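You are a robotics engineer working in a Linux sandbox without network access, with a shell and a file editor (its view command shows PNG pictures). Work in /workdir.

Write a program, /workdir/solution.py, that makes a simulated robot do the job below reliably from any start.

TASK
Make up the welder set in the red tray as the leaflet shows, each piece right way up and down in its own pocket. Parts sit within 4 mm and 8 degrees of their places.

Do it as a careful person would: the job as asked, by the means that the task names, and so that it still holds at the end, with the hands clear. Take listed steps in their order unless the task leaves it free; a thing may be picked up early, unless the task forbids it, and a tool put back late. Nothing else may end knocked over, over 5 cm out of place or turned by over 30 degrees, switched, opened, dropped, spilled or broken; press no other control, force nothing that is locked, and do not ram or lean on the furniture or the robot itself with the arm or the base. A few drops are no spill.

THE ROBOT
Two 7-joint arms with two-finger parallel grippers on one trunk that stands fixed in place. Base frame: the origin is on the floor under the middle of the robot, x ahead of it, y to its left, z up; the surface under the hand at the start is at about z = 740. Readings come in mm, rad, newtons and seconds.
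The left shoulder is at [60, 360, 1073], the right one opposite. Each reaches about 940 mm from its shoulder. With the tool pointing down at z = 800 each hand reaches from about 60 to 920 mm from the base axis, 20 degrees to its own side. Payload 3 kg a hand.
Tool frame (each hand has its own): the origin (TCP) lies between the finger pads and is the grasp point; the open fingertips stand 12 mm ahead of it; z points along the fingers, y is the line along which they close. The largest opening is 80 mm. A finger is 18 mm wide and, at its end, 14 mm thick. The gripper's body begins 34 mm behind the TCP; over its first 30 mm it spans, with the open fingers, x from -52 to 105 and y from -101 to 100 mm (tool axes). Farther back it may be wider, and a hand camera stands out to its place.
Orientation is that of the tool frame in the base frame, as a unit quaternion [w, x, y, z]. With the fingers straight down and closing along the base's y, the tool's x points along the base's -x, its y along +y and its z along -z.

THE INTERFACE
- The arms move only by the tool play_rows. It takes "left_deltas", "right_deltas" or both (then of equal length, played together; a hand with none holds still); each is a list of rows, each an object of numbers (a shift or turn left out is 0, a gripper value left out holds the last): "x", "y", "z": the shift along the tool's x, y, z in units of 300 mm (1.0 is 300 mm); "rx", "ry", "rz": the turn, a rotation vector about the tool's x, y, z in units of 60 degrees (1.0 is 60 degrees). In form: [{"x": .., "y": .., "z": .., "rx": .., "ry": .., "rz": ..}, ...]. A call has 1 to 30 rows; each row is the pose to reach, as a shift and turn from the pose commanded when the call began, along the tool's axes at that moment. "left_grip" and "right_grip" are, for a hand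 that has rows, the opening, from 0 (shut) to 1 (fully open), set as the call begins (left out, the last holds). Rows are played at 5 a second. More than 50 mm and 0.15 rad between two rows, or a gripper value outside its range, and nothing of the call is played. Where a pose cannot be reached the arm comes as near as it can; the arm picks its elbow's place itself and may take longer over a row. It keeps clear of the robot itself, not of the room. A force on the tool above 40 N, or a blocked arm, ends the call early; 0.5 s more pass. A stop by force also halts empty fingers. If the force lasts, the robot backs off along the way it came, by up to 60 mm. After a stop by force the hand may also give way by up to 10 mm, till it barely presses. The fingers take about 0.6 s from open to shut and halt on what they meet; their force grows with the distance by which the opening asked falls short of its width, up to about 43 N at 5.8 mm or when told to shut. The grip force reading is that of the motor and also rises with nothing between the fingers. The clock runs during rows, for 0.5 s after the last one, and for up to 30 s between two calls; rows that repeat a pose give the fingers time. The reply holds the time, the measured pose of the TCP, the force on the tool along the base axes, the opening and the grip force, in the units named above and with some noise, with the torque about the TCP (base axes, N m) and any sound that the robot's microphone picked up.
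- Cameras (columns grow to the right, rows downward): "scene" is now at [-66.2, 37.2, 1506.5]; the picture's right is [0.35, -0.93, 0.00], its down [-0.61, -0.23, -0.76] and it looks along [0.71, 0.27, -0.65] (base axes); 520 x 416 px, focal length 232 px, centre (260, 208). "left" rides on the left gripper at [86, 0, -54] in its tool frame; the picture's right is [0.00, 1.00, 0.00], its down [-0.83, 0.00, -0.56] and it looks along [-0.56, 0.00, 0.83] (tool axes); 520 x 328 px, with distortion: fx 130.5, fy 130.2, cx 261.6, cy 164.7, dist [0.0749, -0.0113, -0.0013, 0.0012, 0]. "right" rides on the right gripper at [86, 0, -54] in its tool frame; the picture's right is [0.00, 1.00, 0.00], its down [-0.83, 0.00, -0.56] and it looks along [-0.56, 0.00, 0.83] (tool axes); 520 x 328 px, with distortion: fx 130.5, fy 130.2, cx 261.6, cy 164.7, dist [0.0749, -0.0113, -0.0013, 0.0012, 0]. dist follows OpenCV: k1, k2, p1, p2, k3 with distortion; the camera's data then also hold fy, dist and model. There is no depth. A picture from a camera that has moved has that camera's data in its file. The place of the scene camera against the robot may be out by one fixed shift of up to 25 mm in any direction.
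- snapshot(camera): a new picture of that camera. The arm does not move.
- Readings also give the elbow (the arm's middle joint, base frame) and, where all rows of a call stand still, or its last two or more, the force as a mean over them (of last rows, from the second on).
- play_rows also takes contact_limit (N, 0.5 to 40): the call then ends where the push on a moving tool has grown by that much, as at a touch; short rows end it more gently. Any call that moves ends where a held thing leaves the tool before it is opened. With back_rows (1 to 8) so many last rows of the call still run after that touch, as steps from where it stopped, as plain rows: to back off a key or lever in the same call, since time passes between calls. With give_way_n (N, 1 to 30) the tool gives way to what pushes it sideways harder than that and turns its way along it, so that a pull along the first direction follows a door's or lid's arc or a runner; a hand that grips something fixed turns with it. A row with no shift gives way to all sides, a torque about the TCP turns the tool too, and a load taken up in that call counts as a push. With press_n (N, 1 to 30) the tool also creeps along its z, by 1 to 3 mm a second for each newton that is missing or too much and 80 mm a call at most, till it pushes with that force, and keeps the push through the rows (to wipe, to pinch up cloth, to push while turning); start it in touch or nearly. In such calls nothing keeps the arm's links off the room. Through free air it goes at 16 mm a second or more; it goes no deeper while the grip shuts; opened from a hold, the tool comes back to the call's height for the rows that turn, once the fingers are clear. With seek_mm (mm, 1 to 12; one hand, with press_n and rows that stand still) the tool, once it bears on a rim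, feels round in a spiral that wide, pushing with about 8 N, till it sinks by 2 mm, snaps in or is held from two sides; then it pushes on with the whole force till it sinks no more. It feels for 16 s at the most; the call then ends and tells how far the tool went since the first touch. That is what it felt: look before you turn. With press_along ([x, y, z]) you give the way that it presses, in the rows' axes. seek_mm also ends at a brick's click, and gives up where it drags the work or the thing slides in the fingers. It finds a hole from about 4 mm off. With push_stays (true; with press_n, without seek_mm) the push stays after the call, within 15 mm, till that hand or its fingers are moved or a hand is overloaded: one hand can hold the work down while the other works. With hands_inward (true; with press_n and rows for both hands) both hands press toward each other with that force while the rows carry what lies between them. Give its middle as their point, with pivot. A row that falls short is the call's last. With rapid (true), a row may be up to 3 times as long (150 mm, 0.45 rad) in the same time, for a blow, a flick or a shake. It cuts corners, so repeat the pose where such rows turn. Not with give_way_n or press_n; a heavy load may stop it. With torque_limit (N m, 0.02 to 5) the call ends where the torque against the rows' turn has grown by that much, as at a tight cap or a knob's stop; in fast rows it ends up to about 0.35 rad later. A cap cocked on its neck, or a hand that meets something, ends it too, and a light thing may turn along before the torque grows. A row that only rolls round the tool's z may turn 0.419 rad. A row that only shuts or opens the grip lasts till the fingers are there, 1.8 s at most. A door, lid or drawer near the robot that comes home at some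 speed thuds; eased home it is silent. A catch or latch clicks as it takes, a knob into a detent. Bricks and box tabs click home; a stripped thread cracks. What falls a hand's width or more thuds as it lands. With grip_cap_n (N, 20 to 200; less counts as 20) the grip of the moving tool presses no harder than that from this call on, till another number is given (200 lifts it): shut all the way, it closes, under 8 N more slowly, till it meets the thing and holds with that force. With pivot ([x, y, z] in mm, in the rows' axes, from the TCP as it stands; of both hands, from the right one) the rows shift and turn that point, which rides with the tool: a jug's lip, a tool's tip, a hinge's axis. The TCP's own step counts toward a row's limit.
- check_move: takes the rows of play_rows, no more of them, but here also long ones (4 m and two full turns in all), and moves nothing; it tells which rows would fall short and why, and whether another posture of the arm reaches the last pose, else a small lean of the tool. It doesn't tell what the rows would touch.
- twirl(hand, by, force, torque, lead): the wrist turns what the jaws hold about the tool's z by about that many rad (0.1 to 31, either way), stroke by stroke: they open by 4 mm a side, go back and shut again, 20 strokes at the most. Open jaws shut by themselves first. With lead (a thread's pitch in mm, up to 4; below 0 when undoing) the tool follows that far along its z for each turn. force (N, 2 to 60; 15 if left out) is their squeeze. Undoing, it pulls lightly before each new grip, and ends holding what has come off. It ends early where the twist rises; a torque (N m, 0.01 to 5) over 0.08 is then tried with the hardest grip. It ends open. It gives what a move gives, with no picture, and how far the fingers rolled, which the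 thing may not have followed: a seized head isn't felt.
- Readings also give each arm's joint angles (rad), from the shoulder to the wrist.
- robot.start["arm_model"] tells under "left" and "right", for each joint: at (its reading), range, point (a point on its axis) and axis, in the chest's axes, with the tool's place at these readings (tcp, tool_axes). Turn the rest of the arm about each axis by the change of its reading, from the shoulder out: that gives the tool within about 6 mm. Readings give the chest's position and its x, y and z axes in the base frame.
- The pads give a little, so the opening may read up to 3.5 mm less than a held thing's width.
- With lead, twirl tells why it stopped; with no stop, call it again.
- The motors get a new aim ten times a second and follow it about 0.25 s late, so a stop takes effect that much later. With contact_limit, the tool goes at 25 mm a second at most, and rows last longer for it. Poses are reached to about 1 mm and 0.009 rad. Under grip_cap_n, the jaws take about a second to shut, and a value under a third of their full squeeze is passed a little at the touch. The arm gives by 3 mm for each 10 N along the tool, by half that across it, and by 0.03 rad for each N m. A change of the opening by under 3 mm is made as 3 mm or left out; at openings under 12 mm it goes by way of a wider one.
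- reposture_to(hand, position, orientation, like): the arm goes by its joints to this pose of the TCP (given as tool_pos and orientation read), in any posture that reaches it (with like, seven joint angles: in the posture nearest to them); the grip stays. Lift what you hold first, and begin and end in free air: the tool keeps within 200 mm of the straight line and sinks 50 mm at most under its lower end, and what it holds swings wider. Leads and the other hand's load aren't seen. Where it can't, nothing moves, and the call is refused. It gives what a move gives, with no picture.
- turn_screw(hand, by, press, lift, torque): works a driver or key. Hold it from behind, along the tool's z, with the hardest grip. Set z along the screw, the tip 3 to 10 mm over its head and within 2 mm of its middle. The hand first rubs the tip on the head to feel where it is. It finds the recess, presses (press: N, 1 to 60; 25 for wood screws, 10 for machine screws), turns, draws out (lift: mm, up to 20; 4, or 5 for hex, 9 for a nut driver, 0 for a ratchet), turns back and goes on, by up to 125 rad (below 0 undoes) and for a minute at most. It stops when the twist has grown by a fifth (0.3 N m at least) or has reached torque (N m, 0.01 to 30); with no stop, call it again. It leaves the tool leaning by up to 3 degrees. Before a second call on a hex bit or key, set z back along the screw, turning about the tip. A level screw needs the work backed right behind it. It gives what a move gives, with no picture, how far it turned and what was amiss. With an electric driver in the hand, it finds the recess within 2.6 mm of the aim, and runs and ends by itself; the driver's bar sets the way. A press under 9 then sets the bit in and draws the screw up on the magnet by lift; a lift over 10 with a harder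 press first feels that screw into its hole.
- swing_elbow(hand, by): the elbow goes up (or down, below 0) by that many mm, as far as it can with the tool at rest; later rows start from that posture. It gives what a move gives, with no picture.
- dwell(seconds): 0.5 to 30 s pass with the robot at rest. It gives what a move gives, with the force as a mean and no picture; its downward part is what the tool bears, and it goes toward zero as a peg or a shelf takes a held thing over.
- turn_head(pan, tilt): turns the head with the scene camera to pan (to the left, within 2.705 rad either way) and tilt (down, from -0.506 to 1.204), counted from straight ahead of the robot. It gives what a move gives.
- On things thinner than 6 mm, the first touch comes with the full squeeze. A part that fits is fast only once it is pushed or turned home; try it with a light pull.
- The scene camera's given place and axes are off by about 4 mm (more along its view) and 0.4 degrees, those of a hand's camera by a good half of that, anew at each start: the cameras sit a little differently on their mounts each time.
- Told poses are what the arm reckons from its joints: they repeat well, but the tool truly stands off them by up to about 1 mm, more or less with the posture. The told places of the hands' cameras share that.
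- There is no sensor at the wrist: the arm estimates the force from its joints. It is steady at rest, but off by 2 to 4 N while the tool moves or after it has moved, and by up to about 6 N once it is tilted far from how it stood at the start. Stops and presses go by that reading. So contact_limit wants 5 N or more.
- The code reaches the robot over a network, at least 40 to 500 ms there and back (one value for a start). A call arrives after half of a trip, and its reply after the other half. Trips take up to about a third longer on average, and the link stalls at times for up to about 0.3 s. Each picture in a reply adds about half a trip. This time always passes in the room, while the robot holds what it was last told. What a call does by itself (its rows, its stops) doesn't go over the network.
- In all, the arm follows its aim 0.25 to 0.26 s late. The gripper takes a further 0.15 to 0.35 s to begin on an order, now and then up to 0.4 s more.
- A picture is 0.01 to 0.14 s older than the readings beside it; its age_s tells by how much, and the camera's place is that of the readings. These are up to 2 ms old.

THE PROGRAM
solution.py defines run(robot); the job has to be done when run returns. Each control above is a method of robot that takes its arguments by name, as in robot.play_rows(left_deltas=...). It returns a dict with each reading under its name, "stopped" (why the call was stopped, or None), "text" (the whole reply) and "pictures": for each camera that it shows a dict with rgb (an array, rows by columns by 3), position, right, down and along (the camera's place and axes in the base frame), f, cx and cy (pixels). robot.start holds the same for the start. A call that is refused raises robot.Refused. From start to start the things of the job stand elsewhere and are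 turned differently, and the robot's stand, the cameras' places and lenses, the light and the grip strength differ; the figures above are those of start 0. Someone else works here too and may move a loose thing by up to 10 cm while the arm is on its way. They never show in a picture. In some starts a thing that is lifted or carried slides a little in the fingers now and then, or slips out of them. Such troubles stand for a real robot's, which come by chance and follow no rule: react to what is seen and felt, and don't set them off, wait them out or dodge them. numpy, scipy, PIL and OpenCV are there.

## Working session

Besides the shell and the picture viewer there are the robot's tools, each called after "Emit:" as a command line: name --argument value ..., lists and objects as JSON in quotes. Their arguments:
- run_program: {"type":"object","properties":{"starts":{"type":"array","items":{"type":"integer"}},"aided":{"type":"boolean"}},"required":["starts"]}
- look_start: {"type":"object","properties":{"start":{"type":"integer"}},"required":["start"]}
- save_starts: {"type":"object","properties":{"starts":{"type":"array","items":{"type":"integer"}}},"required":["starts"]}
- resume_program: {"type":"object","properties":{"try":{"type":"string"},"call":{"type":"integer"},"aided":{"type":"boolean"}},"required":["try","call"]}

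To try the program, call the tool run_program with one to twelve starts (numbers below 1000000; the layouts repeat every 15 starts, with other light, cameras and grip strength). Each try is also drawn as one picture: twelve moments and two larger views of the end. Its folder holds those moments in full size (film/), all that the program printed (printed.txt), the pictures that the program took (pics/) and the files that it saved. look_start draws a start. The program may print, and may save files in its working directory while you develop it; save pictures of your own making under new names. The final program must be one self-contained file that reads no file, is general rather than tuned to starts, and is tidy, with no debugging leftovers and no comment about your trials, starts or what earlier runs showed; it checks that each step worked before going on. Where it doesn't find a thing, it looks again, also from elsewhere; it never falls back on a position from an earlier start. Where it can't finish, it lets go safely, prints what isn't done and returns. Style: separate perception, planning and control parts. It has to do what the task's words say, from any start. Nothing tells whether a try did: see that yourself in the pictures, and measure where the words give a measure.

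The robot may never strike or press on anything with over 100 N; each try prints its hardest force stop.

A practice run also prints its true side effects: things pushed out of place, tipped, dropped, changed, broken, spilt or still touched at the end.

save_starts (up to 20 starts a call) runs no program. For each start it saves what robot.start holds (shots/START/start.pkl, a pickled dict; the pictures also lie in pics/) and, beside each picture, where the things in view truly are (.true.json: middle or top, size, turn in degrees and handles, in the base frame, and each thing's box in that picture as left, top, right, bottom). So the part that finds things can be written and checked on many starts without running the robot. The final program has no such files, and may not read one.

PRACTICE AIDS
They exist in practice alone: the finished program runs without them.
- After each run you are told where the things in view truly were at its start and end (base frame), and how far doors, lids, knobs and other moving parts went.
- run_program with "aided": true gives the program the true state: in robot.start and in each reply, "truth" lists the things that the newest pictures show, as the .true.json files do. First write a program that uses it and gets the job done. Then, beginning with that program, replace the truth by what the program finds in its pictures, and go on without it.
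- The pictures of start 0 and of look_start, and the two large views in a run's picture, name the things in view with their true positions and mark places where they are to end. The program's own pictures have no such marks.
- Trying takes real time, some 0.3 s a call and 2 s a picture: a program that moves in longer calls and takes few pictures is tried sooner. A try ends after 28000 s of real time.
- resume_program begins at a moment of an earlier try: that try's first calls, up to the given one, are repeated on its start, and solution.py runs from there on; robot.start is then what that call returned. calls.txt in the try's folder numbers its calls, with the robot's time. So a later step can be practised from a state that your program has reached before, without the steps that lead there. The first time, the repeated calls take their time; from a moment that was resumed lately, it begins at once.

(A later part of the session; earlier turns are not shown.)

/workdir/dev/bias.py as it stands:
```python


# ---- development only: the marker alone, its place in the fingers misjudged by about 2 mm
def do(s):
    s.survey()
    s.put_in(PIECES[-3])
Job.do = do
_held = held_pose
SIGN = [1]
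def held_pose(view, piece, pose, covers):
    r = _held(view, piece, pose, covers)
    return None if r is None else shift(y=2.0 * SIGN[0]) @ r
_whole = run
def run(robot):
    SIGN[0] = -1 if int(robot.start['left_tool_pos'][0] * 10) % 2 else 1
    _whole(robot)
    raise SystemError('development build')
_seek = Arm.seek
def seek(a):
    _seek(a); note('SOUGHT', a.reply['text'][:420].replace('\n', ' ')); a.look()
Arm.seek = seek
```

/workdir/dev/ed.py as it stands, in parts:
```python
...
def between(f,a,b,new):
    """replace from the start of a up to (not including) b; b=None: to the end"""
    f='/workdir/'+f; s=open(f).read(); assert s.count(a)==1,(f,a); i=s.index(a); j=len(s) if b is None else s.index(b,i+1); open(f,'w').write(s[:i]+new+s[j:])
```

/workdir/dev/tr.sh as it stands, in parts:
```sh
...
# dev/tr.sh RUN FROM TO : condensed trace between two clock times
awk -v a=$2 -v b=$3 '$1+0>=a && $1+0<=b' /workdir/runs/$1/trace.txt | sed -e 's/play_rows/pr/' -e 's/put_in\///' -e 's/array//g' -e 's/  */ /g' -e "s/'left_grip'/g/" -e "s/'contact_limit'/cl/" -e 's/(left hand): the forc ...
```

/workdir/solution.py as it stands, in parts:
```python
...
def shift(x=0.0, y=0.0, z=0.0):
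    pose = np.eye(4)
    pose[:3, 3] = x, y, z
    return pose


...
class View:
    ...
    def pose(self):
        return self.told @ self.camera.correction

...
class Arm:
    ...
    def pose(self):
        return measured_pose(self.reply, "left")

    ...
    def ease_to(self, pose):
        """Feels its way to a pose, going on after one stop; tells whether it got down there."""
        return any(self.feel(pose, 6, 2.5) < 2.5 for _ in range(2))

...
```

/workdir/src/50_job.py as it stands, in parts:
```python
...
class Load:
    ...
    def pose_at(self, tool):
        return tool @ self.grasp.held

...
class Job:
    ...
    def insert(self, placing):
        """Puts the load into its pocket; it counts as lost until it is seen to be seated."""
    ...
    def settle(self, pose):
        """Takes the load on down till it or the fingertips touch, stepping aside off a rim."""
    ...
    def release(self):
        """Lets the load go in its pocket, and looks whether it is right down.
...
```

```bash
cd /workdir; for s in 76 78 82 85 86; do echo "== $s"; awk '/insert\/release\/check_load/{f=1} /look_around/{if(f){print; exit}} f' runs/034_start$s/trace.txt | sed -e 's/play_rows/pr/' -e 's/put_in\///' -e 's/array//g' -e 's/  */ /g' -e "s/'left_grip'/g/" -e "s/'contact_limit'/cl/" -e 's/(left hand): the force on the tool changed by as much as was asked.*/TOUCH/' -e 's/ M \[[^]]*\]//' -e 's/ J \[[^]]*\]//' -e "s/'press_along': \[[^]]*\]//" | grep -v -e "fit " -e dwell -e " o 25" -e " o 79" -e " o 80" | cut -c1-150; done
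```

```text
== 76
 108.9 look 14 insert/release/check_load ([572.0, 232.0, 769.0], 92.0, 0, 'in tool', ([-0.7, -0.8, 10. ]))
 108.9 pr 2 {cl: 6} [570.6 232.6 777.5] [1.8 0. 0.2] F [2.1, -0.5, 1.5] o 15.2 stopped in row 2 TOUCH
 111.7 pr 2 {cl: 6} [571.3 232.8 776. ] [2.1 0.1 0.1] F [2.4, 0.6, -0.4] o 15.2 stopped in row 2 TOUCH
 120.7 look 15 insert/release/look_around ([572.0, 232.0, 765.0], 92.0, 0, 'in tool', ([ 0. , -3.7, 85. ]))
== 78
 115.6 look 14 insert/release/check_load ([571.0, 232.0, 769.0], -84.0, 0, 'in tool', ([0.7, 0.9, 9.9]))
 115.6 pr 2 {cl: 6} [571.5 230.7 778.4] [5.5 0.1 0.5] F [-1.1, -0.8, -0.2] o 15.6 stopped in row 2 TOUCH
 118.6 pr 2 {cl: 6} [571.5 230.3 778. ] [ 5.6 -0.2 0. ] F [-1.0, -0.3, -0.4] o 15.6 stopped in row 2 TOUCH
 121.1 pr 2 {} [571.8 232. 778.8] [ 5.6 -0.3 0. ] F [-0.8, -3.8, -0.3] o 15.6 
 122.3 pr 2 {cl: 6} [571.8 232.4 779.2] [ 5.6 -0.2 0. ] F [-2.2, -3.4, 0.3] o 15.6 stopped in row 2 TOUCH
 124.7 pr 2 {cl: 6} [571.6 232.7 779.7] [5.4 0.2 0.2] F [-2.5, -4.3, 0.7] o 15.6 stopped in row 2 TOUCH
 127.2 pr 2 {} [571.9 230.9 777.8] [ 6. -0.2 -0.1] F [-3.2, -1.8, 1.5] o 15.6 
 128.3 pr 2 {cl: 6} [572.1 229.7 776.9] [ 6. -0.2 0.1] F [-0.4, -0.3, -0.3] o 15.6 stopped in row 2 TOUCH
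 130.8 pr 2 {cl: 6} [571.7 230. 776.9] [ 5.7 -0.2 -0.1] F [-0.9, -0.5, -0.4] o 15.6 stopped in row 2 TOUCH
 140.6 look 15 insert/release/look_around ([571.0, 230.0, 765.0], -84.0, 0, 'in tool', ([-0.8, 0.1, 85.5]))
== 82
 152.2 look 19 insert/release/check_load ([384.0, 445.0, 769.0], 158.0, 89, 'in tool', ([ 0.4, -0.5, 9.6]))
 152.2 pr 2 {cl: 6} [384.4 444.8 778.2] [-79.7 0.4 0.3] F [-0.6, 1.1, 0.1] o 15.2 stopped in row 2 TOUCH
 155.1 pr 2 {cl: 6} [384.4 444.6 778.2] [-79.7 -0.2 0.3] F [-0.7, 0.9, 0.2] o 15.2 stopped in row 2 TOUCH
 157.4 pr 2 {} [385.2 443.9 778.9] [-79.9 -0.2 -0.1] F [-5.1, 2.4, 3.7] o 15.2 
 158.4 pr 2 {cl: 6} [385.5 443.8 779.1] [-79.9 -0.2 0. ] F [-4.1, 2.2, 3.7] o 15.2 stopped in row 2 TOUCH
 160.8 pr 2 {cl: 6} [385.7 443.8 779.4] [-80. 0.2 0.1] F [-2.5, 1.3, 2.9] o 15.2 stopped in row 2 TOUCH
 163.1 pr 2 {} [385.2 443.2 779. ] [-80.2 0. 0. ] F [0.0, 3.3, 3.9] o 15.2 
 164.2 pr 2 {cl: 6} [385. 443.1 778.9] [-80.3 -0.2 0. ] F [0.5, -0.3, 1.3] o 15.2 stopped in row 2 TOUCH
 166.5 pr 2 {cl: 6} [385. 442.5 778.4] [-79.8 0. -0.4] F [-2.3, 0.2, 1.0] o 15.2 stopped in row 2 TOUCH
 168.8 pr 2 {} [384.5 443.4 778.2] [-79.7 -0.2 0. ] F [0.3, -1.5, -0.3] o 15.2 
 169.8 pr 2 {cl: 6} [384.1 443. 777.7] [-79.7 -0.2 0.1] F [-0.4, -0.6, 1.3] o 15.5 stopped in row 2 TOUCH
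 172.2 pr 2 {cl: 6} [384.3 443.3 778. ] [-80. 0.2 0.3] F [-2.0, -0.1, 1.8] o 15.5 stopped in row 2 TOUCH
 182.8 look 20 insert/release/look_around ([383.0, 443.0, 766.0], -169.0, 75, 'in tool', ([-0.9, 2.4, 84. ]))
== 85
 109.0 look 14 insert/release/check_load ([558.0, 204.0, 769.0], -93.0, 0, 'in tool', ([ 0.1, -0.5, 10. ]))
 109.0 pr 2 {cl: 6} [558.2 204. 778.5] [-3.1 0.1 0.2] F [-0.4, -1.3, -0.7] o 15.2 stopped in row 2 TOUCH
 111.9 pr 2 {cl: 6} [558.6 204. 778.3] [-3.1 0.1 0.2] F [-1.4, -0.7, -1.3] o 15.2 stopped in row 2 TOUCH
 114.1 pr 2 {} [558.8 204.2 778.5] [-3. -0.5 0.1] F [-5.5, -3.3, 0.4] o 15.2 
 115.1 pr 2 {cl: 6} [559. 204.6 778.8] [-2.9 -0.5 -0. ] F [-2.6, -2.2, 0.9] o 15.2 stopped in row 2 TOUCH
 117.5 pr 2 {cl: 6} [559.1 204.7 779.1] [-3. -0.5 -0. ] F [-3.1, -2.9, 1.4] o 15.2 stopped in row 2 TOUCH
 119.7 pr 2 {} [559.1 204.3 778.8] [-2.9 0.2 -0.2] F [-6.2, -0.6, 3.6] o 15.2 
 120.8 pr 2 {cl: 6} [559.1 204.3 778.8] [-2.7 0.2 -0.2] F [-6.2, -0.2, 2.1] o 15.2 stopped in row 2 TOUCH
 123.1 pr 2 {cl: 6} [559.3 203.8 778.6] [-2.7 0.2 -0.1] F [-2.5, -2.4, 2.1] o 15.2 stopped in row 2 TOUCH
 125.3 pr 2 {} [559.6 203.7 778.6] [-3.2 -0.4 0.3] F [-4.9, -0.2, 3.2] o 15.2 
 126.3 pr 2 {cl: 6} [559.6 203.8 778.6] [-3.2 -0.5 0.3] F [-4.0, -2.2, 2.0] o 15.2 stopped in row 2 TOUCH
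 128.7 pr 2 {cl: 6} [559.6 203.7 778.6] [-3.2 -0.4 0.3] F [-3.6, -1.2, 0.8] o 15.2 stopped in row 2 TOUCH
 137.9 look 15 insert/release/look_around ([559.0, 201.0, 766.0], -93.0, 30, 'in tool', ([-0.4, -1.1, 84. ]))
== 86
 143.0 look 18 insert/release/check_load ([558.0, 199.0, 769.0], 87.0, 0, 'in tool', ([1. , 0.4, 9.3]))
 143.0 pr 2 {cl: 6} [558.9 198.5 778. ] [-3.3 0.3 0.1] F [0.3, -2.0, 0.7] o 15.4 stopped in row 2 TOUCH
 145.6 pr 2 {cl: 6} [559.3 198.8 777.5] [-3.3 0.3 0.1] F [0.2, -2.5, 0.4] o 15.4 stopped in row 2 TOUCH
 147.8 pr 2 {} [559.5 200.1 778.4] [-3.3 0.2 0.1] F [-2.1, -1.4, -0.2] o 15.4 
 148.8 pr 2 {cl: 6} [559.3 199.6 776.5] [-3.4 0.2 0.1] F [-0.4, -0.6, 1.0] o 15.4 stopped in row 2 TOUCH
 158.0 look 19 insert/release/look_around ([558.0, 200.0, 765.0], 87.0, 0, 'in tool', ([-0.8, -0.4, 85.6]))
```

```bash
cd /workdir; python3 - <<'E'
import sys; sys.path.insert(0,'dev')
from ed import *
between('src/50_job.py','    def settle(self, pose):','    def release(self):','''    def settle(self, pose):
        """Takes the load on down till it or the fingertips touch; it may have caught on the rim."""
        arm = self.arm
        arm.ease_to(shift(z=-4) @ arm.aim)
        if self.load.pose_at(arm.pose)[2, 3] > pose[2, 3] + 1.8:
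            arm.seek()

''')
E
awk 'length>100' src/*.py; cp -r src dev/src_v5; dev/build.sh; cat src/26_stray.py; python3 -m pyflakes solution.py 2>&1 | head
```

```text
2076 solution.py
# ======================================================================================
# Perception, 3: finding a piece that has gone astray, however it lies
# ======================================================================================

class Traces:
    """What some views show of a colour that the known things do not account for."""

    def __init__(self, world, views, colour):
        self.world, self.views, self.relief = world, views, Relief(world)
        self.ground = cv2.erode(self.relief.heights, self.relief.disc(3.0))
        self.images = [self.weigh(view, colour) for view in views]

    def weigh(self, view, colour):
        """Each pixel's say on points above the tray's top, and on those that it may hide.

        A dim pixel says little against a point, as shiny faces mirror the tray and the table.
        """
        known = ndimage.binary_dilation(view.cover(self.world.bodies()))
        mine = ndimage.binary_closing(view.labels == COLOURS.index(colour), iterations=2)
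        red = view.labels == COLOURS.index("red")
        dim = red | (view.rgb[..., 1] < 0.6 * view.camera.table_colour[1])
        against = cv2.distanceTransform(np.uint8(view.clear & ~mine & ~known), cv2.DIST_L2, 3)
        say = (mine & ~known) - np.minimum(against * np.where(dim, 0.3, 1), 5)
        return np.dstack([say, np.where(red, 0, say)])

    def heights(self, points):
        """How far points are above what lies under them."""
        return points[..., 2] - self.ground[tuple(np.moveaxis(self.relief.cells(points), -1, 0))]

    def support(self, points):
        """How well points agree, up to 1, with being on such a thing."""
        flat = points.reshape(-1, 3)
        says = np.mean([view.read(image, flat) for view, image in zip(self.views, self.images)], 0)
        low = flat[:, 2] < self.world.table + TRAY_TOP + 1
        say = np.where(low, says[:, 1], says[:, 0]).reshape(points.shape[:-1])
        return say + (self.heights(points) + 1.5).clip(-10, 0)

    def heaps(self, spot, size):
        """The middles of the things of about this size near a spot, likeliest first."""
        ranges = np.linalg.norm(GRID - spot[:2], axis=-1)
        near = (ranges < 260) & (GRID[..., 0] > self.world.front_edge + 10)
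        levels = self.world.table + np.arange(5, 90, 6)
        mass = np.zeros(GRID_SHAPE + levels.shape, np.float32)
        for index, z in enumerate(levels):
            mass[near, index] = self.support(np.c_[GRID[near], np.full(near.sum(), z)]).clip(0) ** 2
        mass = cv2.GaussianBlur(mass, (0, 0), 0.4 * size / CELL)
        total = mass.sum(axis=-1) * np.where(self.world.clutter > 0, 0.3, 1)
        peaks = map(tuple, np.argwhere((total == ndimage.maximum_filter(total, 9)) & (total > 0.1)))
        return [np.r_[GRID[at], np.average(levels, weights=mass[at])]
                for at in sorted(peaks, key=lambda at: (ranges[at] + 150) / total[at])]


@lru_cache(maxsize=None)
def probe_points(piece):
    """Points spread over the main bodies of a piece, and the same a little way outside."""
    bodies, dice = piece.shape.outlines[0].bodies, np.random.default_rng(0)
    sizes = np.array([ConvexHull(body).area for body in bodies])
    points, outward = [], []
    for body, count in zip(bodies, (56 * sizes / sizes.sum()).astype(int) + 1):
        a, b = dice.choice(body, count), dice.choice(body, count)
        spots = a + (b - a) * dice.uniform(-0.5, 0.5, (count, 1)).clip(0)
        points.append(0.88 * spots + 0.12 * body.mean(axis=0))
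        rays = dice.normal(size=(count, 3)) * np.ptp(body, axis=0)
        rays /= np.linalg.norm(rays, axis=1, keepdims=True)
        starts = body.mean(axis=0) + 200 * rays
        outward.append(starts - rays * (pierce(body, starts, -rays)[:, None] - 4))
    return np.vstack(points), np.vstack(outward)


def rough_poses(traces, piece, heap):
    """Poses about a heap in which a piece fills the traces well, best first."""
    dice = np.random.default_rng(0)
    centre = probe_points(piece)[0].mean(axis=0)
    probes = np.array(probe_points(piece)) - centre
    squares = np.mean(probes[0] ** 2, axis=0)
    levers = 1.5 * np.sqrt(squares.sum() - squares)

    def merit(turns, places):
        points = np.einsum("nij,spj->snpi", turns.as_matrix(), probes) + places[:, None]
        inside, outside = traces.support(points)
        afloat = traces.heights(points[1]).min(axis=1) - 8
        return np.mean(inside - outside.clip(0) ** 2, axis=1) - afloat.clip(0) / 50

    upright = dice.uniform(size=(4000, 1)) < (1 if piece.kind == "welder" else 0.3)
    scales = np.where(upright, (0.12, 0.12, 1, 1), 1)
    turns = Rotation.from_quat(dice.normal(size=(4000, 4)) * scales)
    places = heap + dice.normal(size=(4000, 3)) * (3 + np.array([0.2, 0.2, 0.03]) * piece.radius)
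    best = np.argsort(-merit(turns, places))[:160]
    turns, places, rows = turns[best], places[best], np.arange(len(best))
    for stride in np.geomspace(6, 1, 16):
        steps = dice.normal(size=(8, len(rows), 6)) * stride * (np.arange(8) > 0)[:, None, None]
        steps = steps.reshape(-1, 6)
        turns = turns[np.tile(rows, 8)] * Rotation.from_rotvec(steps[:, 3:] / levers)
        places = np.tile(places, (8, 1)) + 0.6 * steps[:, :3]
        merits = merit(turns, places)
        best = merits.reshape(8, -1).argmax(axis=0) * len(rows) + rows
        turns, places, merits = turns[best], places[best], merits[best]
    poses = []
    for pose in (posed(turns.as_matrix(), places) @ shift(*-centre))[np.argsort(-merits)]:
        if len(poses) < 14 and not any(alike(piece, pose, other) for other in poses):
            poses.append(pose)
    return poses


def alike(piece, a, b):
    """Whether a piece looks much the same in two poses."""
    _, along, up = np.diag(a[:3, :3].T @ b[:3, :3])
    cosine = up if piece.is_round else abs(along) if piece.kind == "marker" else min(up, abs(along))
    return cosine > np.cos(22 * DEG) and separation(piece, a, b) < 7


def separation(piece, a, b):
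    return np.linalg.norm(apply(a, piece.middle) - apply(b, piece.middle))


def best_fit(world, views, piece, poses):
    """The best fit of a piece that any of some poses at one place leads to, with either end up."""
    def ranked_fits(poses):
        fits = [fit_shape(piece.shape, views, pose, np.array([8, 8, 8, 0.3, 0.3, 0.3]), 4.0,
                          shift(*apply(pose, piece.middle)), world.bodies()) for pose in poses]
        return sorted(fits, key=lambda fit: (0.25 - fit.score) * fit.count)

    flip = shift(*piece.middle) @ turn(y=np.pi) @ shift(*-piece.middle)
    fits = ranked_fits(poses)
    fits = ranked_fits([fit.pose @ way for fit in fits[:4] for way in (np.eye(4), flip)])
    return ranked_fits([fit.pose for fit in fits[:3]])[0]


def unlikeliness(traces, piece, pose):
    """What counts against a pose: hanging in the air, being off the table or amid the clutter."""
    world, middle = traces.world, apply(pose, [piece.middle])
    afloat = traces.heights(apply(pose, probe_points(piece)[1])).min() > 14
    cluttered = not stands_flat(pose) and world.clutter[cells_of(middle)].item() > 0
    return 0.3 * afloat + 0.2 * cluttered + (middle[0, 0] < world.front_edge + 20)


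def find_stray(world, views, piece, spot):
    """The likeliest fit of a piece near a spot."""
    traces = Traces(world, views, piece.colour)
    starts = [rough_poses(traces, piece, heap)
              for heap in traces.heaps(spot, min(piece.radius, 35))[:3]]
    starts += [[fit.pose] for fit in sightings(world, views, [piece])[piece] if fit.score > 0.42]
    fits = [best_fit(world, views, piece, poses) for poses in starts]
    for fit in fits:
        fit.score *= min(1, fit.count / 60)
        fit.score -= max(0.6 - colour_share(views, piece, fit.pose, world.bodies()), 0)
        fit.pose = levelled(piece, fit.pose, world.table)
        fit.score -= unlikeliness(traces, piece, fit.pose)
    return max(fits, key=lambda fit: fit.score, default=Fit(shift(*spot), 0.0, 0))


def likeliest_stray(world, views, spot):
    """The lost piece that the views show best, and its fit."""
    fits = {piece: find_stray(world, views, piece, spot) for piece in world.lost}
    return max(fits.items(), key=lambda item: item[1].score)
python3.13: No module named pyflakes
```

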